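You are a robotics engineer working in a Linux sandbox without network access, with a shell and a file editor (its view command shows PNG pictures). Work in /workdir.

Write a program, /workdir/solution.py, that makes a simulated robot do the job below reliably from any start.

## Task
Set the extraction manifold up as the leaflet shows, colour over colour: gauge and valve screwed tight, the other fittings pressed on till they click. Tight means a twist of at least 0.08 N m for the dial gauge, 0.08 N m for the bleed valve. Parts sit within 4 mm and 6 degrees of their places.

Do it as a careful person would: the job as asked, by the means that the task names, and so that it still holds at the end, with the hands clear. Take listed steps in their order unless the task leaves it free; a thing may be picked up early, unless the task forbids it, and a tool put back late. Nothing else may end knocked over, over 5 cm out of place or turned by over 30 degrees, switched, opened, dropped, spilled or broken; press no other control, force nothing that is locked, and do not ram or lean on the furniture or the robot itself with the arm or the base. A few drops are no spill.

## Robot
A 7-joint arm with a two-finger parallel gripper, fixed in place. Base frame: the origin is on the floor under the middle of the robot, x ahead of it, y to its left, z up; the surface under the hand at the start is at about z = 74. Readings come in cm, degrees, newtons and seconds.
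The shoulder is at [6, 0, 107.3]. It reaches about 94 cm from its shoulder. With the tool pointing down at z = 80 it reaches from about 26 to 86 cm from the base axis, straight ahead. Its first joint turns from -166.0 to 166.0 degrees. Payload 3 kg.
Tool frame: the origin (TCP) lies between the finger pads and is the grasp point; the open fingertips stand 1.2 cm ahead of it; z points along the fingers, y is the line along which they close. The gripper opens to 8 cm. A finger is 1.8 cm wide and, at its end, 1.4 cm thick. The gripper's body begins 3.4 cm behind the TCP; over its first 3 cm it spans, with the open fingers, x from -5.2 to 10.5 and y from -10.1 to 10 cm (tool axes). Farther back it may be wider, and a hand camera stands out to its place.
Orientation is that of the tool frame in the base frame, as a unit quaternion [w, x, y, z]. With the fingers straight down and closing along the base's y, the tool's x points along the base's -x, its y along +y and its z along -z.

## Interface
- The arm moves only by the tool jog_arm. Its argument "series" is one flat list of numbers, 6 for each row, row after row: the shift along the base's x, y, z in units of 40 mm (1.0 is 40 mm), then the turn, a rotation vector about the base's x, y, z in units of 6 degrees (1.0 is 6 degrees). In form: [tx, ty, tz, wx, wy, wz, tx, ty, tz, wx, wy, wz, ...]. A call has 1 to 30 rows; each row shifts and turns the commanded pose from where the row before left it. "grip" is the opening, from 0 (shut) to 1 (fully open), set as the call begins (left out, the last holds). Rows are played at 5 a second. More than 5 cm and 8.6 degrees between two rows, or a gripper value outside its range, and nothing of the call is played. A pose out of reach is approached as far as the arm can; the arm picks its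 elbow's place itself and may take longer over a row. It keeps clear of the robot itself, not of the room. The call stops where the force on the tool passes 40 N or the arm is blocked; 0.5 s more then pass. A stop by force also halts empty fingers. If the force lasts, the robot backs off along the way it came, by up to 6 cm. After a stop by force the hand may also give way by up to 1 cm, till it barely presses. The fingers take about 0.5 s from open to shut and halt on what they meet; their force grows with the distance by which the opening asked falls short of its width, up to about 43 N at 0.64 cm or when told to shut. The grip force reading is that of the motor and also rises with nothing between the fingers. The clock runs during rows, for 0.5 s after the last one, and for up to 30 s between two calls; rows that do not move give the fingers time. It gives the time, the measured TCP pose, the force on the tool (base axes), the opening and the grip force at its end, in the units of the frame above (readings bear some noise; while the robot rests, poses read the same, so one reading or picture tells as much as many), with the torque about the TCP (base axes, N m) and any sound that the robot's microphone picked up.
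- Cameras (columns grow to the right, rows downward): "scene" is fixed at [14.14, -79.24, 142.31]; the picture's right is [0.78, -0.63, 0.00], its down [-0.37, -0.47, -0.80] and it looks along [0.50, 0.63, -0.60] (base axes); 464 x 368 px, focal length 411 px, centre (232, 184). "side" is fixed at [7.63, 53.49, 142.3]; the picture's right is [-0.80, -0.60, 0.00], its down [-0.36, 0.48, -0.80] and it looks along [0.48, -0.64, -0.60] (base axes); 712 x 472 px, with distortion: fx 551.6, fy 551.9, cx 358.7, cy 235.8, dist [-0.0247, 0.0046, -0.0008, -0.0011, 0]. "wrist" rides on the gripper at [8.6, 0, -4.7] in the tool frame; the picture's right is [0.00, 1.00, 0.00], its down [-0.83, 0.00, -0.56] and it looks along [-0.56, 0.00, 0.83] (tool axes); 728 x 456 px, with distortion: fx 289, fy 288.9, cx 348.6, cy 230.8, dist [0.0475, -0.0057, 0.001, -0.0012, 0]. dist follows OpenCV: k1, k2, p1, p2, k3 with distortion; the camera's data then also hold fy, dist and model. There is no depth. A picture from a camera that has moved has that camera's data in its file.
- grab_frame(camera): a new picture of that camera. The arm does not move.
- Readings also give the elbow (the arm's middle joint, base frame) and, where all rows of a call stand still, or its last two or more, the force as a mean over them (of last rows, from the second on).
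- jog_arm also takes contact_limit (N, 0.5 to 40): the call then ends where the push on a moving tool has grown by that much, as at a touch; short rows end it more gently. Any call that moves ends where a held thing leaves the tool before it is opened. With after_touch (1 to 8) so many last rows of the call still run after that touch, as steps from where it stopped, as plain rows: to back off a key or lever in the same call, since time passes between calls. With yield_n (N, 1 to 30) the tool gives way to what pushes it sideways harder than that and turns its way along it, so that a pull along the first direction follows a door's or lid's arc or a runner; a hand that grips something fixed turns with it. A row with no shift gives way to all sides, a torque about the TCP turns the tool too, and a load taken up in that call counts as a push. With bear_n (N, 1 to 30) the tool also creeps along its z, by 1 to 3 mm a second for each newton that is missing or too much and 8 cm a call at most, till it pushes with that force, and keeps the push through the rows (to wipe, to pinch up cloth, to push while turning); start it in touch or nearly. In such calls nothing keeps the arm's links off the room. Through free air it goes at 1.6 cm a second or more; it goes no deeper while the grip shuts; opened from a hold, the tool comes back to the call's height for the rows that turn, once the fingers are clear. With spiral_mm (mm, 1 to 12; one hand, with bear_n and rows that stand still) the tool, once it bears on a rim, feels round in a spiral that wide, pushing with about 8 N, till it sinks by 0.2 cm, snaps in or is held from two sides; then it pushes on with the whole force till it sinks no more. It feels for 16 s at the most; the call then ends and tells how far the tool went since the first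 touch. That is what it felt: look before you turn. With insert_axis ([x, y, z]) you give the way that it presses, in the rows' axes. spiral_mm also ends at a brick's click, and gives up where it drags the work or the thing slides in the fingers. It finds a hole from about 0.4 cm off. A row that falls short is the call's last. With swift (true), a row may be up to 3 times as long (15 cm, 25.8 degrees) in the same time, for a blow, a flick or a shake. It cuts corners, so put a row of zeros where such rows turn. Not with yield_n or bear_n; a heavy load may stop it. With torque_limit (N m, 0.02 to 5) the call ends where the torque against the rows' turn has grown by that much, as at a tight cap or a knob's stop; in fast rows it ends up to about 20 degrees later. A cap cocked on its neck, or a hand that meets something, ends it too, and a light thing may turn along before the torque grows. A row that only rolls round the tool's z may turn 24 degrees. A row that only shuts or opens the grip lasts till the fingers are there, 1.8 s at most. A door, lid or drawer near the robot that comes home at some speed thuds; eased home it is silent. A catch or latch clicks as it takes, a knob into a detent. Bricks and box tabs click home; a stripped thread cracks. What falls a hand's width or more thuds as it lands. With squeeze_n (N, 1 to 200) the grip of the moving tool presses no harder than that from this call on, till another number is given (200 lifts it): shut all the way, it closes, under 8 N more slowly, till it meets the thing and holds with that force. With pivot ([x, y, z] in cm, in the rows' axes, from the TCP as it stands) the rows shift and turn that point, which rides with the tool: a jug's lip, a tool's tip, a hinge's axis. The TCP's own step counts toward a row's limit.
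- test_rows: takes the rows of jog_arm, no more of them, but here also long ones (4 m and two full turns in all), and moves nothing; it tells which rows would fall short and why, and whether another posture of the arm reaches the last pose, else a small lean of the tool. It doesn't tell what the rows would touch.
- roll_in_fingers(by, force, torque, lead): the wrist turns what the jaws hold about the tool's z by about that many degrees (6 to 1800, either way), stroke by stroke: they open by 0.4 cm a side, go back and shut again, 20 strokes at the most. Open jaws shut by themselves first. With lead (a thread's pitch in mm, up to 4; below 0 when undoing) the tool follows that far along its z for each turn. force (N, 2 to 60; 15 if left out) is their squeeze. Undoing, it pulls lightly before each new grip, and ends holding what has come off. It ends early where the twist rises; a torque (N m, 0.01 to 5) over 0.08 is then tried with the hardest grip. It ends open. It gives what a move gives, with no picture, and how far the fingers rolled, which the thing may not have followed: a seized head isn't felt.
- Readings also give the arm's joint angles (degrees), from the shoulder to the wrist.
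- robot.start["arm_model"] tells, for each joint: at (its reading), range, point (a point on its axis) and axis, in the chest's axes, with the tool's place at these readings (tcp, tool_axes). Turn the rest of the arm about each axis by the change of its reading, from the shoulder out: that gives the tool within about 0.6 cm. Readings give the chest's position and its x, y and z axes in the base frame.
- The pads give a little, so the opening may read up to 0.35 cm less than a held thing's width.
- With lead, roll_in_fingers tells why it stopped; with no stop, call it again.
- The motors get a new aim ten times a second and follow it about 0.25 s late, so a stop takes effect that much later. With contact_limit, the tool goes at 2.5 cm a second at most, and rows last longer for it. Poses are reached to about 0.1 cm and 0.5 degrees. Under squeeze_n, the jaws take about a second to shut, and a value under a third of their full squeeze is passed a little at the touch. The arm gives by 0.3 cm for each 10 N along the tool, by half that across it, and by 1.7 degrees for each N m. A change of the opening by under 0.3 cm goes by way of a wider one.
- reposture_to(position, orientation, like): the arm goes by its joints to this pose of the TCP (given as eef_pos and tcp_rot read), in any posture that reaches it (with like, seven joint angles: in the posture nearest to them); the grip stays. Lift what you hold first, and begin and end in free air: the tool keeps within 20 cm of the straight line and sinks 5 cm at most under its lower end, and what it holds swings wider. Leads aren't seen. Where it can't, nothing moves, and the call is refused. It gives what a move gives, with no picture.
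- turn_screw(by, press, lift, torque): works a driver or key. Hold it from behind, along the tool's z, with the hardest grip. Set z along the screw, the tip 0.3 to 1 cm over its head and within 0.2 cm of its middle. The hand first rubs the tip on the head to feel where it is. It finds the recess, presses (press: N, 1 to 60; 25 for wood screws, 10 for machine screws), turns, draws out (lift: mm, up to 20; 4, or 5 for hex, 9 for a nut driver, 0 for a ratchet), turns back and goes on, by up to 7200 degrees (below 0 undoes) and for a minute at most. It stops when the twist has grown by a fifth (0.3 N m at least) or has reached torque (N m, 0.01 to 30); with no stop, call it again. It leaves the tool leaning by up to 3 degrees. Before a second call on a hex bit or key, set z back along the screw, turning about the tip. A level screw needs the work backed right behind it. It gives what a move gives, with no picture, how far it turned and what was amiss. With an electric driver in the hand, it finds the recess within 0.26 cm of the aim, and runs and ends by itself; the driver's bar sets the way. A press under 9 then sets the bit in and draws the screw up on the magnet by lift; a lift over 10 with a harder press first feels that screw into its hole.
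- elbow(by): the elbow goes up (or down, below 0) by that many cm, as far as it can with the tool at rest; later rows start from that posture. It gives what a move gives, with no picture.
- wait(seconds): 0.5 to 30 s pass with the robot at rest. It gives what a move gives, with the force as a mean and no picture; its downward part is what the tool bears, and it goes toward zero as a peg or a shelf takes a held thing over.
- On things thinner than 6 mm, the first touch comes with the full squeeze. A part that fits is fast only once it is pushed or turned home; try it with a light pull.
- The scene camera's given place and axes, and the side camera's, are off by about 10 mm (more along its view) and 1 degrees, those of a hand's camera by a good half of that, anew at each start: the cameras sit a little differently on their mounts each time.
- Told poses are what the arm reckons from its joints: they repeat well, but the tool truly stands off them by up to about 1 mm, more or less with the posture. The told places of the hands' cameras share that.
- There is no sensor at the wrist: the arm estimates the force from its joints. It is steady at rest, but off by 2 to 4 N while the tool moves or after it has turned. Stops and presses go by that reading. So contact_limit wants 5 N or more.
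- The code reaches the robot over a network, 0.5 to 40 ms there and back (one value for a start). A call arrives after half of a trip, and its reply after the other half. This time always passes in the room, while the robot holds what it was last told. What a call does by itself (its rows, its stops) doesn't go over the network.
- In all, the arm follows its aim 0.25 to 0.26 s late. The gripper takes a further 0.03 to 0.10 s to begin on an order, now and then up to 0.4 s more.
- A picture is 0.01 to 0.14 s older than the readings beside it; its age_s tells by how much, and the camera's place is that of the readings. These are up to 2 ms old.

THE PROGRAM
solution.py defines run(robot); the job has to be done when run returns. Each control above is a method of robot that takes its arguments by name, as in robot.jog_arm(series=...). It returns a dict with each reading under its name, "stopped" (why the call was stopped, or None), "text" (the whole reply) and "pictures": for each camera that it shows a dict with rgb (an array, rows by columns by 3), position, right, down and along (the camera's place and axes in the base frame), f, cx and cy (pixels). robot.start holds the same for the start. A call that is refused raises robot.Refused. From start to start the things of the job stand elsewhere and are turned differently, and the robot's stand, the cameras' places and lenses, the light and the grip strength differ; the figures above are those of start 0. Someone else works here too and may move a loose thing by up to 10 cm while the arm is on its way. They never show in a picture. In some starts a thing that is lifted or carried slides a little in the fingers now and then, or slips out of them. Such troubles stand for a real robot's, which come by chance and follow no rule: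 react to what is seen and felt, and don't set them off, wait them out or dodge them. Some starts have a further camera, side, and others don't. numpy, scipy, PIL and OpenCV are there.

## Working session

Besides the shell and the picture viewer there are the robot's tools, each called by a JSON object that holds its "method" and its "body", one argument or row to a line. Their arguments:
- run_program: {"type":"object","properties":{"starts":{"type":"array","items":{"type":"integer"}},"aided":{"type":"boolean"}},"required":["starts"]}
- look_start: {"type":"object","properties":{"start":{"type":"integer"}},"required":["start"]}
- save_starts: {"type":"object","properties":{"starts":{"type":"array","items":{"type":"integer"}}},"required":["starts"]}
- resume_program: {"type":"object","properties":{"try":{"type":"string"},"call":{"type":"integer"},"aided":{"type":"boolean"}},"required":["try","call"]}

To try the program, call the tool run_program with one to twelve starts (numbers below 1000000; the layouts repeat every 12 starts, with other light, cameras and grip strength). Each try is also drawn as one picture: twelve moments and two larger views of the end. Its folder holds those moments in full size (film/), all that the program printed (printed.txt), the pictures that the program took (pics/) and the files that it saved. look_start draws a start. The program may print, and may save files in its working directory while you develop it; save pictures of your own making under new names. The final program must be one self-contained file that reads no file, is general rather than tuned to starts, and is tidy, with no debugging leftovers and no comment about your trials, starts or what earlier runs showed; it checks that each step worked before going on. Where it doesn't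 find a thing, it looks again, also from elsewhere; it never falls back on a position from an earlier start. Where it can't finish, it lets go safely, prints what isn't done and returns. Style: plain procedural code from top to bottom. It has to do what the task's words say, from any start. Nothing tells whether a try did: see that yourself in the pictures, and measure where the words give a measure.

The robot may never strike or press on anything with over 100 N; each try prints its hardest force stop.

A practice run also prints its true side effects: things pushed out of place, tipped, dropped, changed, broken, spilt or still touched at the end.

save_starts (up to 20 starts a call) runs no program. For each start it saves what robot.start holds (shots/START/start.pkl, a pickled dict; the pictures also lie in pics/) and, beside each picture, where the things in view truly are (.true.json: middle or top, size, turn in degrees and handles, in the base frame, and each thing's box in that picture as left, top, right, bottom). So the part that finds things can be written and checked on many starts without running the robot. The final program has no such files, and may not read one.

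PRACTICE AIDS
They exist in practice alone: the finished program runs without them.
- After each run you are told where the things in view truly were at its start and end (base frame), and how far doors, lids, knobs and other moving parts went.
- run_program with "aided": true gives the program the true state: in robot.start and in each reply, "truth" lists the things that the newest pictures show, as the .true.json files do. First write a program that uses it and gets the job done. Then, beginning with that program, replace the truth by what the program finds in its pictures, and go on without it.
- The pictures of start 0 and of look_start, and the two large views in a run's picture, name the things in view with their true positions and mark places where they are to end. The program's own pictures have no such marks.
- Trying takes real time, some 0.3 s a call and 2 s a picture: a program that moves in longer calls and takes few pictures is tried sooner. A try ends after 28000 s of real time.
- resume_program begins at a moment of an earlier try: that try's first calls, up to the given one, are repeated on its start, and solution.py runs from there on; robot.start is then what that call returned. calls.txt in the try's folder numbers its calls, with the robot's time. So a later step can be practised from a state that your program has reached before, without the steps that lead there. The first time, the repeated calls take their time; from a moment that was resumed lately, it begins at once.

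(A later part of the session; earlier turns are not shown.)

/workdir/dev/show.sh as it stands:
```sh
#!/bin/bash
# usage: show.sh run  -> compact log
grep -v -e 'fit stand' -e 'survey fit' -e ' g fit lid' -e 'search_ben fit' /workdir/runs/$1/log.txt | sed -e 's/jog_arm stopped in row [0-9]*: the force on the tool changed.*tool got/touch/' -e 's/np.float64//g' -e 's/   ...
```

```bash
cd /workdir; sed -n 1,290p src/h_job.py
```

```text
# ---------------------------------------------------------------- the steps of the leaflet

def add(name, solids, marks=(), base=None, slot=(0, 0, 0)):
    """marks: the paints by which a small part is found if it goes astray; base, slot: where it stands at first."""
    thing = make_thing(name, solids, None, IN_SLOT if base else ON_BENCH)
    thing.marks, thing.base, thing.slot = marks, base, pose(slot)
    world.things.append(thing)
    return thing


def holds_at(point, width, yaws, leans=(0, 7, 14, 21)):
    """Grasps on an upright part that is so thick between the fingers, the plainest first."""
    return [Record(pose=hand_pose(point, yaw, lean), width=width, firm=True) for lean in leans for yaw in yaws]


def make_step(part, way, holder, seat, depth, grasps, play, neck=None, ends=None, squeeze=200):
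    """seat: the part's place in its holder's frame; depth: how far it goes in on the way there.
    play: by how much the fingers open wider than the part, to take it and to let it go.
    neck: how far from its tip a small part is taken when it lies.
    ends, for a round part: the ways that the hand may be turned on the holder."""
    return Record(part=part, way=way, holder=holder, seat=pose(seat), depth=depth, grasps=grasps, play=play,
                  neck=neck, ends=ends, squeeze=squeeze, point=grasps[0].pose[:3, 3], big=part.base is None,
                  lever=part.name.endswith("stopcock"), misses=[], stuck=False)


def leaflet_steps():
    """Lists the things on the bench, and what is to be done with them in the leaflet's order."""
    lid, rack, gasket, tank = add("lid", LID), add("rack", RACK), add("gasket", GASKET), add("tank", TANK)
    tray, stand, leaflet = add("tray", TRAY), add("stand", STAND), add("leaflet", LEAFLET)
    leaflet.lean = pose(rot=turn("x", -LEAFLET_LEAN))
    leaflet.slack = slack_about(leaflet.lean, (1, 1, 0.2, 1, 0.2, 4))
    any_way, outward = (0, 90, -90, 45, -45), (0, 20, -20, 40, -40)

    steps = [make_step(rack, lower, tank, (0, 0, 1.0), 10.4, holds_at((0, 1.35, 8.7), 0.99, (90, -90)), (2.4, 1.4))]
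    for colour, x in zip(("red", "green", "blue", "yellow"), (-6.6, -2.2, 2.2, 6.6)):
        part = add(f"{colour} tube", tube(colour), [colour], stand, (x, 2.4, 0.6))
        steps.append(make_step(part, drop_in, rack, (ROW_X[colour], ROW_Y, 0.35), 4.3,
                               holds_at((0, 0, 8.2), 1.56, outward), (1.25, 0.35), 7.9, (0,), squeeze=20))
    steps.append(make_step(gasket, hook_over, tank, (0, 0, 10.8), 0.6, holds_at((2.5, -5.0, 1.8), 1.21, (90,)),
                           (2.2, 1.2)))
    steps.append(make_step(lid, hook_in, gasket, (0, 0, -1.6), 2.65, holds_at((-0.25, 0.95, 5.35), 0.99, (90, -90)),
                           (0.9, 0.6)))
    gauge = add("gauge", GAUGE, ["black", "white"], tray, (-7.8, 2.7, 1.2))
    steps.append(make_step(gauge, screw, lid, (-7.2, 2.8, 3.8), 0.8, holds_at((0, 0, 3.1), 4.05, any_way, (0,)),
                           (1.45, 1.45), 2.9, outward, squeeze=30))
    valve = add("valve", VALVE, ["brass"], tray, (0, 2.7, 1.2))
    steps.append(make_step(valve, screw, lid, (3.4, 2.8, 3.8), 0.8, holds_at((0, 0, 3.5), 2.31, any_way, (0,)),
                           (1.3, 1.3), 2.9, outward, squeeze=30))
    nipple = add("nipple", NIPPLE, ["brass"], tray, (4.4, 2.7, 1.2))
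    nipple.slack = (0.04, 0.04, 0.03, 0.3, 0.3, 1)
    steps.append(make_step(nipple, press, lid, (8.4, 2.8, 3.9), 0.7, holds_at((0, 0, 2.9), 1.34, any_way),
                           (1.45, 0.85), 2.6, any_way))
    for name, y, x in (("left stopper", -2.7, -8.0), ("right stopper", 2.7, 8.0)):
        steps.append(make_step(add(name, STOPPER, ["black"], tray, (8.8, y, 1.3)), press, lid, (x, ROW_Y, 3.9), 0.7,
                               holds_at((0, 0, 2.15), 1.12, any_way), (1.7, 0.8), 2.05, any_way))
    for colour, x in zip(COLOURS, (-8.8, -4.4, 0, 4.4)):
        part = add(f"{colour} stopcock", stopcock(colour), [colour], tray, (x, -2.7, 1.3))
        part.slack = (0.3, 0.3, 0.05, 1, 1, 1)
        grasps = holds_at((0, -0.57, 3.0), 2.25, (90, -90)) + holds_at((0, 0, 3.6), 1.13, (0, 180), (0, 7))
        steps.append(make_step(part, press, lid, (ROW_X[colour], ROW_Y, 3.9), 0.7, grasps, (1.25, 0.43), 2.9))
    for colour, x in zip(COLOURS, (-6.6, -2.2, 2.2, 6.6)):
        part = add(f"{colour} cartridge", cartridge(colour), [colour], stand, (x, -2.4, 0.6))
        steps.append(make_step(part, press, lid, (ROW_X[colour], ROW_Y, 7.2), 0.7, holds_at((0, 0, 5.6), 1.45, outward),
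                               (1.85, 1.55), 5.2, (90, -90)))
    return steps


# ---------------------------------------------------------------- choosing a grasp

ALL_ROUND = sorted(range(-165, 181, 15), key=abs)
LEANS = (-40, -35, -25, -15, 0, 15, 22)


def upright(thing, point):
    """The thing's pose, set upright about one of its points."""
    return flat_pose(*apply(thing.pose, point), yaw_of(thing.pose)) @ pose(np.negative(point))


def stands(step):
    return step.big or tilt_of(step.part.pose) < 30


def rest_of(step):
    """The part's pose where it rests. A slight tilt is the picture's own error."""
    slight = tilt_of(step.part.pose) < (4 if step.part.astray else 8)
    return upright(step.part, step.point) if slight else step.part.pose


def seat_of(step, spin=0):
    return spun(upright(step.holder, step.seat[:3, 3]) @ step.seat, spin)


def slant(grasp):
    """The angle between the fingers and the part's axis."""
    return 180 - tilt_of(grasp)


def slanted(grasp):
    return slant(grasp) > 27


def askew(step, grasp):
    """Tells whether the part must be taken anew before it is made fast: a screw is turned about the fingers'
    axis, and a lever points the right way only if the fingers have squared it."""
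    if step.lever:
        return slanted(grasp) or min(abs(grasp[:2, 1])) > 0.1
    return step.way is screw and slant(grasp) > 3


def shortfall(step, grasp):
    """How far above its seat a tube is let go: the hand has no room to go deeper."""
    return 0 if step.way is not drop_in else 2.2 if slanted(grasp) else 0.45


def best_spin(step, grasp, width):
    """The turn of the part in its seat that leaves the hand enough room, or else the most, and that room."""
    yaw = np.degrees(np.arctan2(-grasp[1, 1], -grasp[0, 1]))
    ends = ALL_ROUND if slanted(grasp) and not step.big else step.ends
    spins = [end - yaw for end in ends] if ends else [0]
    tools = [raised(seat_of(step, spin) @ grasp, shortfall(step, grasp)) for spin in spins]
    rooms = [min(0.3, room_at(tool, width + step.play[1], step.part)) for tool in tools]
    best = int(np.argmax(rooms - 0.1 * np.linspace(0, 1, len(rooms))))
    return spins[best], rooms[best]


def reaching_down(step, point, yaw, lean):
    """A tool pose at a point of a fallen part, whose fingers close level: across the part at yaw 0."""
    along = step.part.pose[:3, 0 if tilt_of(step.part.pose) > 160 else 2]
    rot = turn("z", np.degrees(np.arctan2(along[1], along[0])) + yaw) @ turn("y", -lean) @ DOWN
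    return pose(apply(step.part.pose, point), rot)


def level_grasp(step, tool, width, firm):
    """The grasp at this tool pose, raised till the fingertips are clear of what the part lies on."""
    tips = apply(tool, finger_points(width + step.play[0]))
    spare = max(tool[2, 3], apply(step.part.pose, (0, 0, step.neck / 2))[2]) - 0.3 - tips[:, 2].min()
    lift = 0
    for _ in range(3):
        lift = min(spare, lift + max(0, 0.11 - clearance(tips + (0, 0, lift), step.part)))
    return Record(pose=inverse(step.part.pose) @ raised(tool, lift), width=width, firm=firm)


def neck_grasps(step):
    """Grasps across a fallen part's neck. Those that point most nearly along the part come first."""
    yaws = range(0, 360, 30 if tilt_of(step.part.pose) > 160 and not step.lever else 180)
    tools = [reaching_down(step, (*step.point[:2], step.neck), yaw, lean) for yaw in yaws for lean in LEANS]
    return sorted((level_grasp(step, tool, step.grasps[0].width, True) for tool in tools),
                  key=lambda grasp: slant(grasp.pose))


def makeshift_grasps(step):
    """Grasps anywhere on a fallen part and at any angle, good enough to lift it out of a tight spot."""
    skin, grasps = skin_of(step.part), []
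    for yaw, lean, share, aside in product(sorted(range(0, 360, 20), key=lambda yaw: -abs(np.cos(np.radians(yaw)))),
                                           (0, -30, 20), (0.6, 0.95, 0.3), (0, 0.55, -0.55)):
        tool = reaching_down(step, (0, 0, share * skin[:, 2].max()), yaw, lean) @ pose((aside, 0, 0))
        points = apply(inverse(tool) @ step.part.pose, skin)
        between = points[(abs(points[:, 0]) < 1.0) & (points[:, 2] < 1.2), 1]
        if len(between) and 0.9 < np.ptp(between) < 8 - step.play[0]:
            tool = tool @ pose((0, (between.min() + between.max()) / 2, 0))
            grasps.append(level_grasp(step, tool, np.ptp(between), False))
    return grasps


def merit_of(step, grasp):
    """The room that the grasp leaves where the part rests. A grasp that has missed before counts less."""
    tool = rest_of(step) @ grasp.pose
    room = room_at(tool, grasp.width + step.play[0], step.part)
    misses = sum(close(tool, miss, 0.6, 4) for miss in step.misses)
    return (min(0.3, room) if stands(step) else 3 * min(0.08, room)) - 0.5 * misses


def best_grasp(step):
    """The plainest grasp that leaves enough room at both ends of the way, or else the one that leaves most."""
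    best, most, roomiest = None, -np.inf, -np.inf
    for rank, grasp in enumerate(step.grasps if stands(step) else neck_grasps(step)):
        merit = merit_of(step, grasp)
        if merit - 0.015 * rank + 0.3 > most:
            end = max(-0.5, best_spin(step, grasp.pose, grasp.width)[1] if slant(grasp.pose) < 78 else -1)
            if merit - 0.015 * rank + end > most:
                best, most, roomiest = grasp, merit - 0.015 * rank + end, merit
    if stands(step) or roomiest > 0:
        return best
    return max([best] + makeshift_grasps(step), key=lambda grasp: merit_of(step, grasp))


# ---------------------------------------------------------------- picking a part up

HOVER = 4.5


def still_there(step, view):
    """Finds the part anew. Tells whether it is still where it was."""
    part, before = step.part, step.part.pose
    if step.big:
        return stays(part, view)
    if part.base:
        sort_by_colour(part.base, view, part.base.pose)
        if not seen(part.base, view):
            spotted(part.base, view)
    if seen(part, view, None if part.base else ASTRAY, FAINT if part.base else 0.3):
        if step.lever and stands(step):
            twist = difference(part.pose, lever_pose(part, view, ALL_ROUND))[5]
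            part.pose = spun(part.pose, twist * (abs(twist) > 8))
        return close(before, part.pose, 0.8, 8)
    if not part.base or stays(part.base, view):
        find_stray(part)
    return False


def hover_over(step):
    """Brings the open fingers just above the part, and returns the grasp to take it with."""
    part = step.part
    if part.near is not None and not step.big:
        find_stray(part)
    for _ in range(5):
        grasp = best_grasp(step)
        grip = (grasp.width + step.play[0]) / 8
        if ((part.astray or still_there(step, look_down_from(rest_of(step) @ grasp.pose, grip=grip)))
                and still_there(step, look_from(raised(rest_of(step) @ grasp.pose, HOVER), grip=grip))):
            return grasp if stands(step) else best_grasp(step)
    raise Trouble(f"the {part.name} does not stay in one place")


def pick(step, grasp):
    part, target = step.part, rest_of(step) @ grasp.pose
    step.misses.append(target)
    travel(raised(target, HOVER - 1))
    touched = move(target, pace=1, contact_limit=10)
    if touched and arm.pose[2, 3] > target[2, 3] + 0.2 or not close(arm.pose, target, 0.35, 2):
        raise Trouble(f"the fingers did not get round the {part.name}")
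    lag = step_pose(difference(target, arm.pose) * (1, 0, 1, 0, 1, 0))
    set_fingers(0, step.squeeze)
    width = arm.opening
    if not (grasp.width - 0.25 if grasp.firm else 0.5) < width < grasp.width + 0.25:
        set_fingers(grasp.width + step.play[0])
        if not step.big and width < 0.5:
            find_stray(part)
        raise Trouble(f"the fingers closed to {width} cm, which is not the {part.name}")
    step.misses.pop()
    arm.held, arm.width, arm.hold, arm.source = part, width, inverse(grasp.pose @ lag), (part.base, part.pose)
    arm.firm, part.base, part.astray = grasp.firm, None, part.astray and slanted(grasp.pose)
    move(raised(target, 3), pace=1.5)
    check_hold(step, look())


def check_hold(step, view):
    """Measures how the part sits in the fingers: it may have slid, swivelled or twisted between them.
    On a small part, slight changes are the picture's own error."""
    part, tool = arm.held, tool_of(view)
    if step.lever and not slanted(inverse(arm.hold)):
        turned = lever_pose(part, view, ALL_ROUND[:7], (0, 0.4, 0.8, 1.2))
        if abs(difference(part.pose, turned)[5]) > 8:
            part.pose, arm.hold, arm.width = turned, inverse(tool) @ turned, arm.opening
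    square = pose(rot=turn("y", np.degrees(np.arctan2(-arm.hold[0, 2], -arm.hold[2, 2]))))
    hold = inverse(square) @ arm.hold
    slack = slack_about(hold, (0.3, 0.05, 0.2, 0.5, 4, 3) if step.big else (0.06, 0.1, 0.4, 0.05, 2, 1))
    where, support = fitted(part, view, part.pose, slack)
    if support < 0.55:
        for slide in 0.5, 1.0, -0.5:
            other, better = fitted(part, view, part.pose @ pose((0, 0, -slide)), slack)
            if better > max(support + 0.2, 0.6):
                where, support = other, better
    if support > BORNE_OUT:
        change = difference(np.eye(4), inverse(tool @ square) @ where @ inverse(hold))
        if not step.big:
            change[abs(change) < (0.2, np.inf, 0.17, np.inf, 3, np.inf)] = 0
        arm.hold = square @ step_pose(change) @ hold
        part.pose = tool @ arm.hold


# ---------------------------------------------------------------- bringing it to its place

def sharpness(thing, tool, view):
    """How well a picture from this tool pose would tell the thing's place, in the worst direction."""
    view = Record(**{**vars(view), "told": tool @ TOLD_MOUNT})
    load = make_thing("load", arm.held.solids, tool @ arm.hold)
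    edges = visible_edges(view, thing, others(arm.held) + [load])
    if len(edges.points) < 10:
        return 0
    slopes = edge_errors(edges)[1][:, [0, 1, 5]] * (1, 1, 6)
    return np.linalg.eigvalsh(slopes.T @ slopes)[0]


def clear_sight(thing, above, view):
    """A tool pose near above from which the load does not hide the thing."""
    shifts = [thing.pose[:3, :3] @ (x, y, z) for x in (0, 8) for y in range(-24, 13, 4) for z in (0, 6, 12)]
    tools = [pose(shift) @ above for shift in shifts]
    tools = [tool for tool in tools if np.hypot(*tool[:2, 3]) > 34 and overreach(tool) < 0]
    return max(tools, key=lambda tool: sharpness(thing, tool, view), default=above)
```

```bash
cd /workdir; sed -n 290,540p src/h_job.py
```

```text
    return max(tools, key=lambda tool: sharpness(thing, tool, view), default=above)


def bring(step):
    """Holds the part just above its seat, and returns the seat as a close picture shows it."""
    landmark = next((rider for rider in riders(step.holder) if rider.name == "rack"), step.holder)
    arrived = np.linalg.norm(arm.held.pose[:2, 3] - seat_of(step)[:2, 3]) < 1 and not step.big
    if not arrived:
        move(raised(arm.aim, 5), pace=2.5)
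    for _ in range(4):
        aslant, spin = slanted(inverse(arm.hold)), best_spin(step, inverse(arm.hold), arm.width)[0]
        above = aloft(seat_of(step) @ hand_pose(step.point) if aslant else seat_of(step, spin) @ inverse(arm.hold))
        if not arrived and not stays(landmark, look_from(clear_sight(landmark, above, look()) if step.big else above)):
            continue
        view = look_from(raised(seat_of(step, spin) @ inverse(arm.hold), step.depth + 1.2))
        check_hold(step, view)
        if step.big:
            seen(step.holder, view, (0.1, 0.1, 0.03, 0.1, 0.1, 0.4))
        if step.big or aslant or stays(landmark, view):
            return seat_of(step, spin)
        arrived = False
    raise Trouble(f"the {step.holder.name} does not stay in one place")


def sink(step, seat, force, beyond):
    """Lowers the part toward its seat till it meets something. Returns how far above the seat it is then."""
    target = seat @ inverse(arm.hold)
    if not close(arm.aim, raised(target, step.depth + 0.4), 0.06, 0.5):
        travel(raised(target, step.depth + 0.4))
    move(raised(target, -beyond), pace=0.4 if step.depth > 2 else 0.2, contact_limit=force)
    return arm.held.pose[2, 3] - seat[2, 3]


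def feel_in(step, seat, force, beyond):
    """Lowers the part into the opening. Where it meets the rim, it tries beside that point, chiefly in the
    direction in which a part can slide between the fingers."""
    axes = turn("z", yaw_of(seat @ inverse(arm.hold))) * (0.18 if step.big else 0.25)
    inside = 0.53 if step.way is screw else min(step.depth - 0.22, 0.75 + max(0, -beyond))
    shifts = [(0, 0), (1, 0), (-1, 0), (0, 0.8), (0, -0.8), (2, 0), (-2, 0), *np.multiply(CORNERS, (1, 0.8))]
    seats, heights = [pose(axes @ (x, y, 0)) @ seat for x, y in shifts], []
    for guess in seats:
        heights.append(sink(step, guess, force, beyond))
        if heights[-1] < inside or "snap" in arm.told:
            return
    lowest = int(np.argmin(heights))
    if heights[lowest] > min(inside + 0.25, max(heights) - 0.15):
        raise Trouble(f"the {step.part.name} does not go into its place")
    sink(step, seats[lowest], force, beyond)


def let_go(step, base):
    part, arm.held = arm.held, None
    part.base = base
    set_fingers(arm.width + step.play[1])
    move(raised(arm.aim, HOVER), pace=1.5)


def lower(step, seat):
    feel_in(step, seat, 15, 0.25)
    let_go(step, step.holder)


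def tipped(seat, corner, outward, height, tilts):
    """The tool pose that holds the part tipped down toward its front right corner."""
    tilt = pose(corner, turn("y", tilts[0]) @ turn("x", tilts[1])) @ pose(np.negative(corner))
    return seat @ pose((outward[0], -outward[1], height)) @ tilt @ inverse(arm.hold)


def hook_over(step, seat):
    """The gasket's lip has only 1 mm to spare round the tank, so it is hooked over one corner first,
    drawn up against the two walls there, and then laid flat."""
    corner = (10.6, -5.35, 0)
    travel(tipped(seat, corner, (0.4, 0.4), 1.2, (1.5, 3)))
    for outward, height, tilts in ((0.4, 0.15, (1.5, 3)), (-0.25, 0.15, (1.5, 3)), (-0.25, 0.25, (0, 0))):
        move(tipped(seat, corner, (outward, outward), height, tilts), pace=0.2, contact_limit=12)
    middle = arm.held.pose @ pose((0.12, -0.12, 0)) @ inverse(arm.hold)
    move(middle, raised(middle, -0.4), pace=0.1, contact_limit=8)
    if arm.held.pose[2, 3] - seat[2, 3] > 0.4:
        raise Trouble("the gasket does not go over the rim")
    let_go(step, step.holder)


def hook_in(step, seat):
    """The lid's legs have as little to spare inside the tank. One leg goes in and is drawn to the end wall,
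    then the second; both are drawn to the front wall, and then the other two clear the back."""
    corner = (8.9, -3.65, 0)
    travel(tipped(seat, corner, (-0.35, -0.35), 3.2, (3.5, 9)))
    for outward, tilts in (((-0.35, -0.35), (3.5, 9)), ((0.17, -0.35), (3.5, 9)), ((0.17, -0.35), (0, 9)),
                           ((0.05, 0.25), (0, 9)), ((0.05, 0.3), (0, 0))):
        move(tipped(seat, corner, outward, 1.7, tilts), pace=0.2, contact_limit=14)
    move(tipped(seat, corner, (0, 0.1), 1.0, (0, 0)), pace=0.2, contact_limit=14)
    move(tipped(seat, corner, (0, 0.1), -0.25, (0, 0)), pace=0.3, contact_limit=15)
    if arm.held.pose[2, 3] - seat[2, 3] > 0.4:
        raise Trouble("the lid does not go into the tank")
    let_go(step, step.holder)


def drop_in(step, seat):
    feel_in(step, seat, 13, -shortfall(step, inverse(arm.hold)))
    let_go(step, step.holder)


def press(step, seat):
    feel_in(step, seat, 14, 0.5)
    if "snap" not in arm.told:
        move(raised(arm.pose, -1.0), pace=0.15, contact_limit=25)
    if "snap" not in arm.told:
        raise Trouble(f"the {step.part.name} did not click")
    move(raised(arm.pose, 0.03))
    let_go(step, step.holder)


def screw(step, seat):
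    feel_in(step, seat, 8, 0.0)
    part, arm.held = arm.held, None
    part.base, part.pose = step.holder, seat
    for _ in range(4):
        if "rose to the torque" not in arm.told and arm.opening > 1:
            note(arm.robot.roll_in_fingers(by=1800, force=15, torque=0.12, lead=1.0))
    arm.aim = arm.pose
    move(raised(arm.aim, HOVER), pace=1.5)
    if "rose to the torque" not in arm.told:
        step.stuck = in_place(step, seat)
        raise Trouble(f"the {part.name} does not get tight")


# ---------------------------------------------------------------- taking a part anew

def set_in(step, seat):
    """Stands the part loosely in its place, from where it can be taken with a better grasp."""
    feel_in(step, seat, 7, -0.38 if step.lever else 0)
    let_go(step, None)
    step.part.pose, step.part.astray = raised(seat_of(step) if step.ends else seat, 0.2), True


def set_down(step, tool, base=None):
    travel(raised(tool, 3))
    move(tool, pace=0.4, contact_limit=8)
    let_go(step, base)


def lay_down(step):
    """Lays the part on the freest spot of the bench, as flat as the hand allows, its top away from the robot."""
    spots = block((44, 64), (-40, 24), (world.level + 2,) * 2, 4)
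    spot = max(spots, key=lambda p: min(17, gap(p[None], others(step.part))) - np.hypot(p[0] - 50, p[1] + 8) / 30)
    choices = []
    for yaw in range(0, 360, 30):
        for lean in range(-45, 46, 5):
            tool = pose(spot, turn("z", yaw) @ turn("y", -lean) @ DOWN)
            where = tool @ arm.hold
            ends = [apply(where, (x, y, z))[2] - radius * np.sin(np.radians(tilt_of(where)))
                    for _, x, y, z0, z1, radius, *_ in step.part.solids for z in (z0, z1)]
            touch = world.level - min(ends)
            hand = np.r_[apply(tool, HAND)[:, 2] - 0.85, apply(tool, finger_points(arm.width))[:, 2] - 0.1]
            lift = max(touch, world.level - hand.min())
            cost = abs(tilt_of(where) - 90) / 15 + lift - touch + abs(np.arctan2(where[1, 2], where[0, 2])) / 2
            choices.append((cost, raised(tool, lift)))
    tools = (tool for _, tool in sorted(choices, key=lambda choice: choice[0]))
    tool = next((tool for tool in tools if room_at(tool, arm.width + step.play[1], step.part) > 0), None)
    if tool is None:
        raise Trouble(f"there is no room to lay the {step.part.name} down")
    set_down(step, tool)
    find_stray(step.part)


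# ---------------------------------------------------------------- the whole job

def in_place(step, seat):
    """Tells whether a picture shows the part in its seat."""
    part = step.part
    part.pose, part.astray = seat, False
    from_afar = step.big or slanted(inverse(arm.hold))
    view = look_from(raised(seat_of(step) @ hand_pose(step.point), 10)) if from_afar else look()
    slack = (0.3, 0.3, 0.3, 2, 2, 2) if step.big else (0.05, 0.05, 0.4, 1, 1, 3)
    shown = seen(part, view, slack, BORNE_OUT if step.big else FAINT)
    return (shown or step.way is drop_in and colour_share(part, view, seat) > 0.6) and close(seat, part.pose, 0.45, 5)


def attempt(step):
    """Takes the part to its place, or to where it can be grasped better. Tells whether the step is done."""
    if arm.held is None:
        grasp, seat, where = hover_over(step), seat_of(step), step.part.pose
        if step.way not in (press, screw) and close(spun(seat, yaw_of(inverse(seat) @ where) * bool(step.ends)),
                                                    where, 0.4, 5):
            return True
        pick(step, grasp)
    grasp = inverse(arm.hold)
    if not arm.firm or slant(grasp) > 78 or slant(grasp) > 60 and best_spin(step, grasp, arm.width)[1] < 0:
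        lay_down(step)
        return False
    seat = bring(step)
    if step.lever:  # it cannot be turned any more once it has clicked
        check_hold(step, look_from(raised(seat, step.depth + 0.4) @ inverse(arm.hold)))
    if askew(step, inverse(arm.hold)):
        set_in(step, seat)
        return False
    step.way(step, seat)
    if not in_place(step, seat):
        raise Trouble(f"the {step.part.name} is not seen in its place")
    return True


def mount(step):
    part = step.part
    for _ in range(10):
        arm.told, done = "", False
        try:
            done = attempt(step)
        except Trouble as trouble:
            print(f"Trouble: {trouble}.")
        if not done and ("snap" in arm.told or "rose to the torque" in arm.told):  # pulling would lift the lid
            if arm.held:
                let_go(step, step.holder)
            part.pose, done = seat_of(step), True
        if done:
            part.base, part.astray = step.holder, False
            return
        if step.stuck:
            break
        if part.base is step.holder:
            part.base, part.astray = None, not step.big
    raise Trouble(f"the {part.name} could not be put in its place")


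def withdraw(step):
    """Puts back what the hand still holds, and takes the hand clear of everything."""
    try:
        if arm.held:
            set_down(step, arm.source[1] @ inverse(arm.hold), arm.source[0])
        move(within_reach(raised(arm.aim, max(0, aloft(arm.aim)[2, 3] - arm.aim[2, 3]))))
    except Trouble as trouble:
        print(f"The hand may not be clear: {trouble}.")


def run(robot):
    arm.robot = robot
    note(robot.start)
    arm.aim = arm.pose
    steps, done = leaflet_steps(), 0
    try:
        survey(world.things[0])
        for step in steps:
            mount(step)
            done += 1
    except (Trouble, robot.Refused) as trouble:
        print(f"Stopped: {trouble}. Not done: {', '.join(step.part.name for step in steps[done:])}.")
    withdraw(steps[min(done, len(steps) - 1)])
```

```bash
cd /workdir; cat dev/log.py; cat dev/inject.py; cat dev/lib.py
```

```text
# ---- development logging
import time as _time, re as _re
np.set_printoptions(precision=2,suppress=True,linewidth=220)
_LOG=open('log.txt','w'); _S=Record(n=0,t=0,truth={},last={},w=8,held=None)
def L(*a): print(f'[{_S.n}|{_S.t:.0f}]',*a,file=_LOG,flush=True)
_NAMES={'manifold tank':'tank','collection rack':'rack','tank gasket':'gasket','manifold lid':'lid','dial gauge':'gauge','bleed valve':'valve','hose nipple':'nipple','port stopper':'stopper'}
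class _Proxy:
    Refused=Exception
    def __init__(s,r): s.r=r; s.start=r.start; s.Refused=r.Refused
    def __getattr__(s,k):
        f=getattr(s.r,k)
        def g(**kw):
            r=f(**kw); _S.n+=1; _S.t=r.get('time',_S.t)
            tx=r.get('text','')
            heard=_re.findall(r'heard[^\n]*',tx)
            if r.get('stopped') or heard or k=='roll_in_fingers' or 'spiral_mm' in kw: L('  ',k,r.get('stopped'),heard,'F',r.get('contact_force'),'w',r.get('grip_width'),_re.findall(r'fingers rolled[^\n]*',tx))
            if arm.held and abs(r.get('grip_width',arm.width)-_S.w)>0.06 and _S.held is arm.held: L(' * width',_S.w,'->',r.get('grip_width'))
            _S.w=r.get('grip_width',_S.w); _S.held=arm.held
            if 'truth' in r and k=='grab_frame':
                _S.truth={}
                for t in r['truth']:
                    n=_NAMES.get(t['name'],t['name'].replace(' banded','')); _S.truth.setdefault(n,[]).append(t)
                    if n!='stopper':
                        o=_S.last.get(n)
                        if o and not (arm.held and arm.held.name==n) and np.linalg.norm(np.subtract(o['centre'],t['centre']))>0.6: L('   TRUTH',n,o['centre'],o['yaw'],'->',t['centre'],t['yaw'],t['tilt'])
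                        _S.last[n]=t
            return r
        return g
def _err(thing,where):
    ts=_S.truth.get(thing.name if 'stopper' not in thing.name else 'stopper')
    if not ts: return ''
    t=min(ts,key=lambda t:np.linalg.norm(np.subtract(t['centre'],where[:3,3])))
    c=apply(where,(0,-0.6 if 'stopcock' in thing.name else 0,t['size'][2]/2))
    return f"err {(c-t['centre'])@where[:3,:3]} yaw {wrap(yaw_of(where)-t['yaw']):.1f} tilt {tilt_of(where):.1f}/{t['tilt']}"
_fitted=fitted
def fitted(thing,view,where,*a,**k):
    p,s=_fitted(thing,view,where,*a,**k)
    if not(thing.name in ('tray','stand') and s>0.6 and np.linalg.norm(difference(where,p)[:3])<0.3): L(f'   {sys._getframe(2).f_code.co_name[:10]} fit {thing.name} {s:.2f} d',difference(where,p),_err(thing,p))
    return p,s
import sys
def _true(name):
    ts=_S.truth.get(name if 'stopper' not in name else 'stopper',[])
    return [(t['centre'],t['yaw'],t['tilt']) for t in ts]
def _ax(m): return f"tilt {tilt_of(m):.0f} bear {np.degrees(np.arctan2(m[1,2],m[0,2])):.0f}"
def _wrap(name):
    f=globals()[name]
    def g(*a,**k):
        what=getattr(getattr(a[0],'part',a[0]),'name','') if a else ''
        if name in ('mount','search_bench','calibrated'): L(name,what)
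        if name in ('find_stray','lay_down','set_in'): L(' *',name,what)
        if name=='check_hold': h0=arm.hold
        t0=_time.process_time()
        try: r=f(*a,**k)
        except Trouble as e:
            if not hasattr(e,'told'): L(' !',name,what,e); e.told=1
            raise
        if name=='pick':
            gr=a[1]; L(' *' if slanted(gr.pose) else '  ','picked w',arm.width,'heading',round(heading(arm.aim)),'slant',round(slant(gr.pose)),'lean',round(180-tilt_of(arm.aim)),'room',round(room_at(arm.source[1]@gr.pose,gr.width+a[0].play[0],a[0].part),2),np.round(best_spin(a[0],gr.pose,gr.width),2))
        if name=='sink': L('  sink',round(r,2),'lateral',difference(a[1],arm.held.pose)[:2])
        if name in('hook_in','hook_over'): L('  hooked',difference(a[1],a[0].part.pose))
        if name=='calibrated': L('  ',r,difference(np.eye(4),rig.correction),world.level)
        if name=='inspected' and not r: L(' * inspected',a[1].round(0),r)
        if name=='likeliest': L(' * likeliest',apply(r[0],(0,0,a[0].solids[:,4].max()/2)).round(1),_ax(r[0]),'sup',round(r[1],2),'true',min(_true(what),key=lambda t:np.linalg.norm(t[0]-a[2][0]),default=''),'cpu',round(_time.process_time()-t0,1))
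        if name=='check_hold' and arm.held and not close(h0,arm.hold,0.1,1.5): L(' * hold' if not a[0].big or not close(h0,arm.hold,0.4,4) else '   hold',difference(h0,arm.hold).round(1),_err(arm.held,arm.held.pose))
        if name=='in_place': L('   in_place' if r else ' * not in_place',_err(a[0].part,a[1]))
        return r
    globals()[name]=g
for _n in ('mount','attempt','hover_over','pick','bring','sink','search_bench','calibrated','in_place','hook_in','hook_over','find_stray','lay_down','set_in','inspected','likeliest','check_hold'): _wrap(_n)
_run=run
def run(robot):
    t0=_time.process_time(); _run(_Proxy(robot)); L('end cpu',_time.process_time()-t0)
import pickle as _pk
_STATES=open('states.pkl','wb')
_look=look
def look():
    v=_look()
    _pk.dump((_S.n,dict(things={t.name:(t.pose,t.slot,t.base.name if t.base else None) for t in world.things},astray=[t.name for t in world.things if t.astray],held=arm.held.name if arm.held else None,hold=arm.hold,corr=rig.correction,gain=rig.gain,opening=arm.opening,level=world.level,truth=_S.truth)),_STATES); _STATES.flush()
    return v


# ---- development: deliberate drops, and going on after a failed step
import random as _random
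_DROP=Record(names=None,rng=None,share=1.0,done=set())
_bring=bring
def bring(step):
    name=step.part.name; rng=_DROP.rng
    if rng is None: rng=_DROP.rng=_random.Random(int(world.things[0].pose[0,3]*1000))
    if name not in _DROP.done:
        _DROP.done.add(name)
        if (not step.big if _DROP.names is None else any(k in name for k in _DROP.names)) and rng.random()<(0.45 if 'tube' in name else 0.3):
            h=rng.choice((3,6,10,15,15)); u=lambda a:rng.uniform(-a,a)
            L(' * DROP',name,h+3)
            move(within_reach(pose((u(h/8),u(h/8),h))@arm.aim@step_pose((0,0,0,u(4),u(4),0))))
            note(arm.robot.jog_arm(series=[0,0,0.15,0,0,0]*4,grip=min(1,(arm.opening+1.2)/8)))
            note(arm.robot.jog_arm(series=REST[0]*5,grip=0,squeeze_n=200)); arm.aim=arm.pose
            move(raised(arm.aim,0.5))
    return _bring(step)
_attempt=attempt
def attempt(step):
    try: return _attempt(step)
    except Trouble as e:
        step.fails=getattr(step,'fails',0)+(3 if 'nowhere' in str(e) else 1)
        if step.fails>6: step.stuck=True
        raise
_mount=mount
_SKIPPED=[]
def mount(step):
    if 'cartridge' in step.part.name and step.part.name.split()[0]+' stopcock' in _SKIPPED: return
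    try: _mount(step)
    except Trouble as e:
        if step.big: raise
        print('SKIP',step.part.name); L(' * SKIP',step.part.name); _SKIPPED.append(step.part.name)
        withdraw(step)
        if arm.held: arm.held=None; set_fingers(8)
        step.part.base=step.part.pose=None; world.things=[t for t in world.things if t is not step.part]
import glob, pickle, json, sys
_src=''.join(open(f).read() for f in sorted(glob.glob('/workdir/src/*.py')))
exec(compile(_src,'solution','exec'),globals())
np.set_printoptions(precision=3,suppress=True,linewidth=220)
def overlay(view,groups,k=2,crop=True,pad=15):
    im=np.clip(view.image[...,::-1]*1.15,0,255).astype(np.uint8)
    im=cv2.resize(im,None,fx=k,fy=k,interpolation=cv2.INTER_CUBIC); allp=[]
    for e in groups:
        if e.view is not view: continue
        px=project(view,apply(inverse(camera_of(view))@e.thing.pose,e.points)); err=edge_errors(e)[0]; allp.append(px)
        for p,r,t in zip(px,err,e.trust):
            c=(255,0,255) if t==0 else (0,255,0) if abs(r)<0.6 else (0,255,255) if abs(r)<1.2 else (0,0,255)
            cv2.circle(im,tuple(np.round(((p+.5)*k-.5)*16).astype(int)),16,c,-1,cv2.LINE_AA,4)
    if crop and allp:
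        a=np.vstack(allp); x0,y0=np.maximum((a.min(0)-pad)*k,0).astype(int); x1,y1=((a.max(0)+pad)*k).astype(int); im=im[y0:y1,x0:x1]
    return np.ascontiguousarray(im[::-1,::-1])
def sheet(ims,fn,width=1500,labels=None):
    rows=[[]]; w=0
    for i,im in enumerate(ims):
        im=np.ascontiguousarray(im[:,:width])
        if labels: cv2.putText(im,str(labels[i]),(4,16),0,0.5,(0,255,255),1)
        if w+im.shape[1]>width: rows.append([]); w=0
        rows[-1].append(im); w+=im.shape[1]
    out=[]
    for r in rows:
        h=max(i.shape[0] for i in r); c=np.zeros((h,width,3),np.uint8); x=0
        for i in r: c[:i.shape[0],x:x+i.shape[1]]=i; x+=i.shape[1]
        out.append(c)
    cv2.imwrite(fn,np.vstack(out))
def refine_dims(groups,name_filter=None):
    """least-squares change of each solid's dims, for each model"""
    acc={}
    for e in groups:
        err,by,_=edge_errors(e); g=by[:,:3]; key=e.thing.name.split(':')[0]
        for i in np.unique(e.owners):
            m=e.owners==i; s=e.thing.solids[i]; P=e.points[m]; G=g[m]
            a=(P[:,0]-s[1])/s[5]; b=(P[:,1]-s[2])/s[6]; t=(P[:,2]-s[3])/(s[4]-s[3])
            if s[0]==1: J=np.c_[G[:,0],G[:,1],G[:,2]*(1-t),G[:,2]*t,(G[:,0]*a+G[:,1]*b)/2,0*a]
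            else: J=np.c_[G[:,0],G[:,1],G[:,2]*(1-t),G[:,2]*t,G[:,0]*a/2,G[:,1]*b/2]
            acc.setdefault((key,i),[s,[],[],[]]); A=acc[(key,i)]; A[1].append(J); A[2].append(err[m]); A[3].append(e.trust[m])
    for (key,i),(s,J,r,t) in acc.items():
        if name_filter and key not in name_filter: continue
        J=np.vstack(J); r=np.concatenate(r); t=np.concatenate(t); x=np.zeros(6)
        for it in range(10):
            w=t/(1+((r+J@x)/0.7)**2)**2; x=-np.linalg.solve(J.T@(J*w[:,None])+np.eye(6)*10,J.T@(w*r))
        cur=np.r_[s[1:5],2*s[5],2*s[6]]
        print(f'{key:10s}{i:3d} {PAINTS[int(s[7])]:7s} n={len(r):4d} ok={(t>0).mean():.2f}',(cur+x).round(2),' d',x.round(2),' rms',np.sqrt((w*(r+J@x)**2).sum()/(w.sum()+1e-9)).round(2))
def load_pic(fn):
    d=json.load(open(fn+'.json')); d['rgb']=cv2.imread(fn+'.png')[...,::-1]; return d
STEPS={}
def states(run):
    out={}; f=open(f'runs/{run}/states.pkl','rb')
    try:
        while 1: n,s=pickle.load(f); out[n]=s
    except EOFError: return out
def restore(run,n,S=None):
    S=S or states(run); s=S[n]; fn=sorted(glob.glob(f'runs/{run}/pics/*_wrist.png'),key=lambda f:int(f.split('/')[-1].split('_')[0]))[1+list(S).index(n)][:-4]; world.things=[]; steps=leaflet_steps(); STEPS.update({s.part.name:s for s in steps}); T={t.name:t for t in world.things}
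    for k,(p,sl,b) in s['things'].items(): T[k].pose,T[k].slot,T[k].base=p,sl,T.get(b)
    for k in s.get('astray',()): T[k].astray=True
    arm.held=T.get(s['held']); arm.hold=s['hold']; rig.correction=s['corr']; rig.gain=s['gain']; world.level=s['level']
    return make_view(load_pic(fn),s['opening']),T,s['truth']
def show_fit(thing,view,slack=None,k=3,where=None,**kw):
    trial=make_thing(thing.name,solids_of(thing),thing.pose if where is None else where,thing.slack if slack is None else slack)
    g=fit([trial],[view],others(thing,*contents(thing)),**kw)
    print(thing.name,round(support_of(g[0]),2) if g else None,difference(thing.pose,trial.pose))
    return overlay(view,g,k)
```

```bash
cd /workdir; dev/show.sh 025_start29 170 | awk '/mount gasket/{f=1} f' | head -50
```

```text
[149|229] mount gasket
[152|234] stays fit gasket 0.66 d [ 0.13 -0.01 0.08 0. -0.01 -0.07] err [1.26 0.05 0.09] yaw 0.0 tilt 0.0/0
[154|239] stays fit gasket 0.59 d [ 0.02 -0.02 0.02 -0.02 0.05 0.04] err [1.28 0.03 0.11] yaw 0.1 tilt 0.0/0
[159|244] g fit gasket 0.05 d [-0.01 -0. 0.07 0.18 0.16 -0.15] err [1.32 0.06 0.1 ] yaw 0.1 tilt 0.3/0
[159|244] g fit gasket 0.04 d [ 0.01 -0. 0.47 0.13 0.12 -0.18] err [1.34 0.06 0.01] yaw 0.1 tilt 0.3/0
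[159|244] g fit gasket 0.03 d [-0.09 -0.03 0.13 0.07 0.72 0.75] err [ 1.25 0.02 -0.82] yaw 1.0 tilt 0.7/0
[159|244] g fit gasket 0.05 d [-0. -0. -0.41 -0.17 0.17 -0.13] err [1.32 0.06 0.13] yaw 0.1 tilt 0.1/0
[159|244] picked w 1.22 heading 80 slant 0 lean 0 room 0.69 [0. 0.3]
[164|251] stays fit rack 0.51 d [ 0.07 -0.11 -0.03 -0.01 -0. -0.96] err [-0.08 -0. -0.02] yaw 0.1 tilt 0.7/0
[167|253] g fit gasket 0.08 d [ 0.08 -0. -0.09 0.34 -2.63 -0.05] err [1.38 0.03 0.15] yaw 0.0 tilt 2.6/3
[167|253] g fit gasket 0.08 d [ 0.07 -0. 0.37 0.26 -2.2 -0.1 ] err [1.36 0.03 0.12] yaw -0.0 tilt 2.2/3
[167|253] g fit gasket 0.15 d [ 0.38 -0.01 0.06 0.12 -2.23 0.68] err [ 1.64 -0. -0.7 ] yaw 0.7 tilt 2.2/3
[167|253] g fit gasket 0.02 d [-0.02 0.09 0.02 0.02 3.54 -0.95] err [1.27 0.14 0.91] yaw -0.9 tilt 3.5/3
[167|253] bring fit tank 0.15 d [-0.02 0.01 0. 0. -0. 0.03] err [0.01 0.01 0.07] yaw -0.1 tilt 0.0/0
[170|259] touch [] F [-1.2, 1.0, -0.3] w 1.22 []
[171|260] touch [] F [-1.8, 1.1, 4.0] w 1.22 []
[172|262] touch [] F [-0.1, -0.7, 0.5] w 1.22 []
[172|262] ! hook_over gasket the gasket does not go over the rim
[176|266] stays fit rack 0.82 d [ 0.01 -0.04 0.03 -0.01 0.01 0.09] err [-0.07 -0.04 0. ] yaw 0.2 tilt 0.7/0
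[179|268] g fit gasket 0.06 d [ 0.07 -0. -0.1 0.33 -2.76 0.01] err [1.37 0.07 0.1 ] yaw -0.2 tilt 2.5/3
[179|268] g fit gasket 0.06 d [ 0.07 -0. 0.38 0.51 -2.77 0.02] err [1.36 0.07 0.09] yaw -0.2 tilt 2.6/3
[179|268] g fit gasket 0.03 d [ 0. -0.02 0.04 0.13 -2.39 0.73] err [ 1.27 0.03 -0.74] yaw 0.6 tilt 2.1/3
[179|268] g fit gasket 0.03 d [-0.01 0.07 -0.09 -0.03 2.46 -0.74] err [1.3 0.16 0.74] yaw -0.9 tilt 2.7/3
[179|268] bring fit tank 0.40 d [-0.02 0. 0. 0. -0. 0.01] err [ 0.01 -0. 0.06] yaw -0.1 tilt 0.0/0
[184|277] touch [] F [0.1, 1.1, 0.9] w 1.22 []
[184|277] ! hook_over gasket the gasket does not go over the rim
[188|281] stays fit rack 0.83 d [-0.01 -0.02 -0.03 -0.01 0.01 -0.18] err [-0.08 -0.06 -0.02] yaw -0.0 tilt 0.6/0
[191|284] g fit gasket 0.06 d [ 0.05 -0. -0.05 0.38 -2.29 0.02] err [1.33 0.08 0.11] yaw -0.1 tilt 2.4/2
[191|284] g fit gasket 0.05 d [ 0.05 -0.01 0.38 0.42 -2.26 0. ] err [1.33 0.07 0.05] yaw -0.1 tilt 2.3/2
[191|284] g fit gasket 0.11 d [ 0.33 -0.02 0.1 0.18 -1.91 0.7 ] err [ 1.58 0.04 -0.74] yaw 0.6 tilt 2.0/2
[191|284] g fit gasket 0.02 d [-0.03 0.09 0.07 0.13 3.29 -0.78] err [1.24 0.19 0.86] yaw -0.9 tilt 3.3/2
[191|284] bring fit tank 0.40 d [-0.01 0. 0. 0. -0. -0. ] err [ 0.02 -0. 0.06] yaw -0.1 tilt 0.0/0
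[196|292] touch [] F [0.7, 0.5, 1.3] w 1.22 []
[196|292] ! hook_over gasket the gasket does not go over the rim
[200|296] stays fit rack 0.83 d [ 0.02 0.03 0.01 -0.01 0. 0.03] err [-0.06 -0.03 -0.01] yaw 0.0 tilt 0.6/0
[203|299] g fit gasket 0.05 d [ 0.05 -0.01 -0.08 0.19 -2.3 0.02] err [1.28 0.02 0.04] yaw -0.1 tilt 2.0/2
[203|299] g fit gasket 0.05 d [ 0.05 -0.01 0.4 0.37 -2.27 0.01] err [1.28 0.02 0.02] yaw -0.1 tilt 2.0/2
[203|299] g fit gasket 0.16 d [ 0.29 -0.02 0.07 0.1 -1.29 0.71] err [ 1.51 -0.01 -0.8 ] yaw 0.6 tilt 1.0/2
[203|299] g fit gasket 0.02 d [-0.01 0.06 -0.1 0.02 1.66 -0.52] err [1.24 0.1 0.61] yaw -0.6 tilt 1.9/2
[203|299] bring fit tank 0.40 d [-0.02 0. 0. 0. -0. 0. ] err [ 0.01 -0. 0.06] yaw -0.1 tilt 0.0/0
[208|308] touch [] F [0.4, 0.5, 0.4] w 1.22 []
[208|308] ! hook_over gasket the gasket does not go over the rim
[212|312] stays fit rack 0.92 d [-0. -0.01 0. -0.02 -0.03 0.36] err [-0.07 -0.04 -0.01] yaw 0.4 tilt 0.6/0
[215|315] g fit gasket 0.06 d [ 0.05 -0.01 -0.07 0.28 -2.31 0.01] err [ 1.27 -0.02 0.14] yaw -0.1 tilt 2.5/3
[215|315] g fit gasket 0.05 d [ 0.06 -0.01 0.37 0.23 -2.3 0. ] err [ 1.28 -0.02 0.08] yaw -0.1 tilt 2.5/3
[215|315] g fit gasket 0.13 d [ 0.31 -0.02 0.07 0.15 -1.9 0.72] err [ 1.51 -0.05 -0.72] yaw 0.6 tilt 2.1/3
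[215|315] g fit gasket 0.02 d [-0.04 0.09 0.09 0.09 3.65 -0.86] err [1.18 0.1 0.92] yaw -1.0 tilt 3.5/3
[215|315] bring fit tank 0.00 d [0. 0. 0. 0. 0. 0.] err [ 0.03 -0. 0.06] yaw -0.1 tilt 0.0/0
[217|318] touch [] F [-1.2, 1.0, -0.1] w 1.2 []
[218|320] touch [] F [1.2, -1.1, 3.8] w 1.2 []
```

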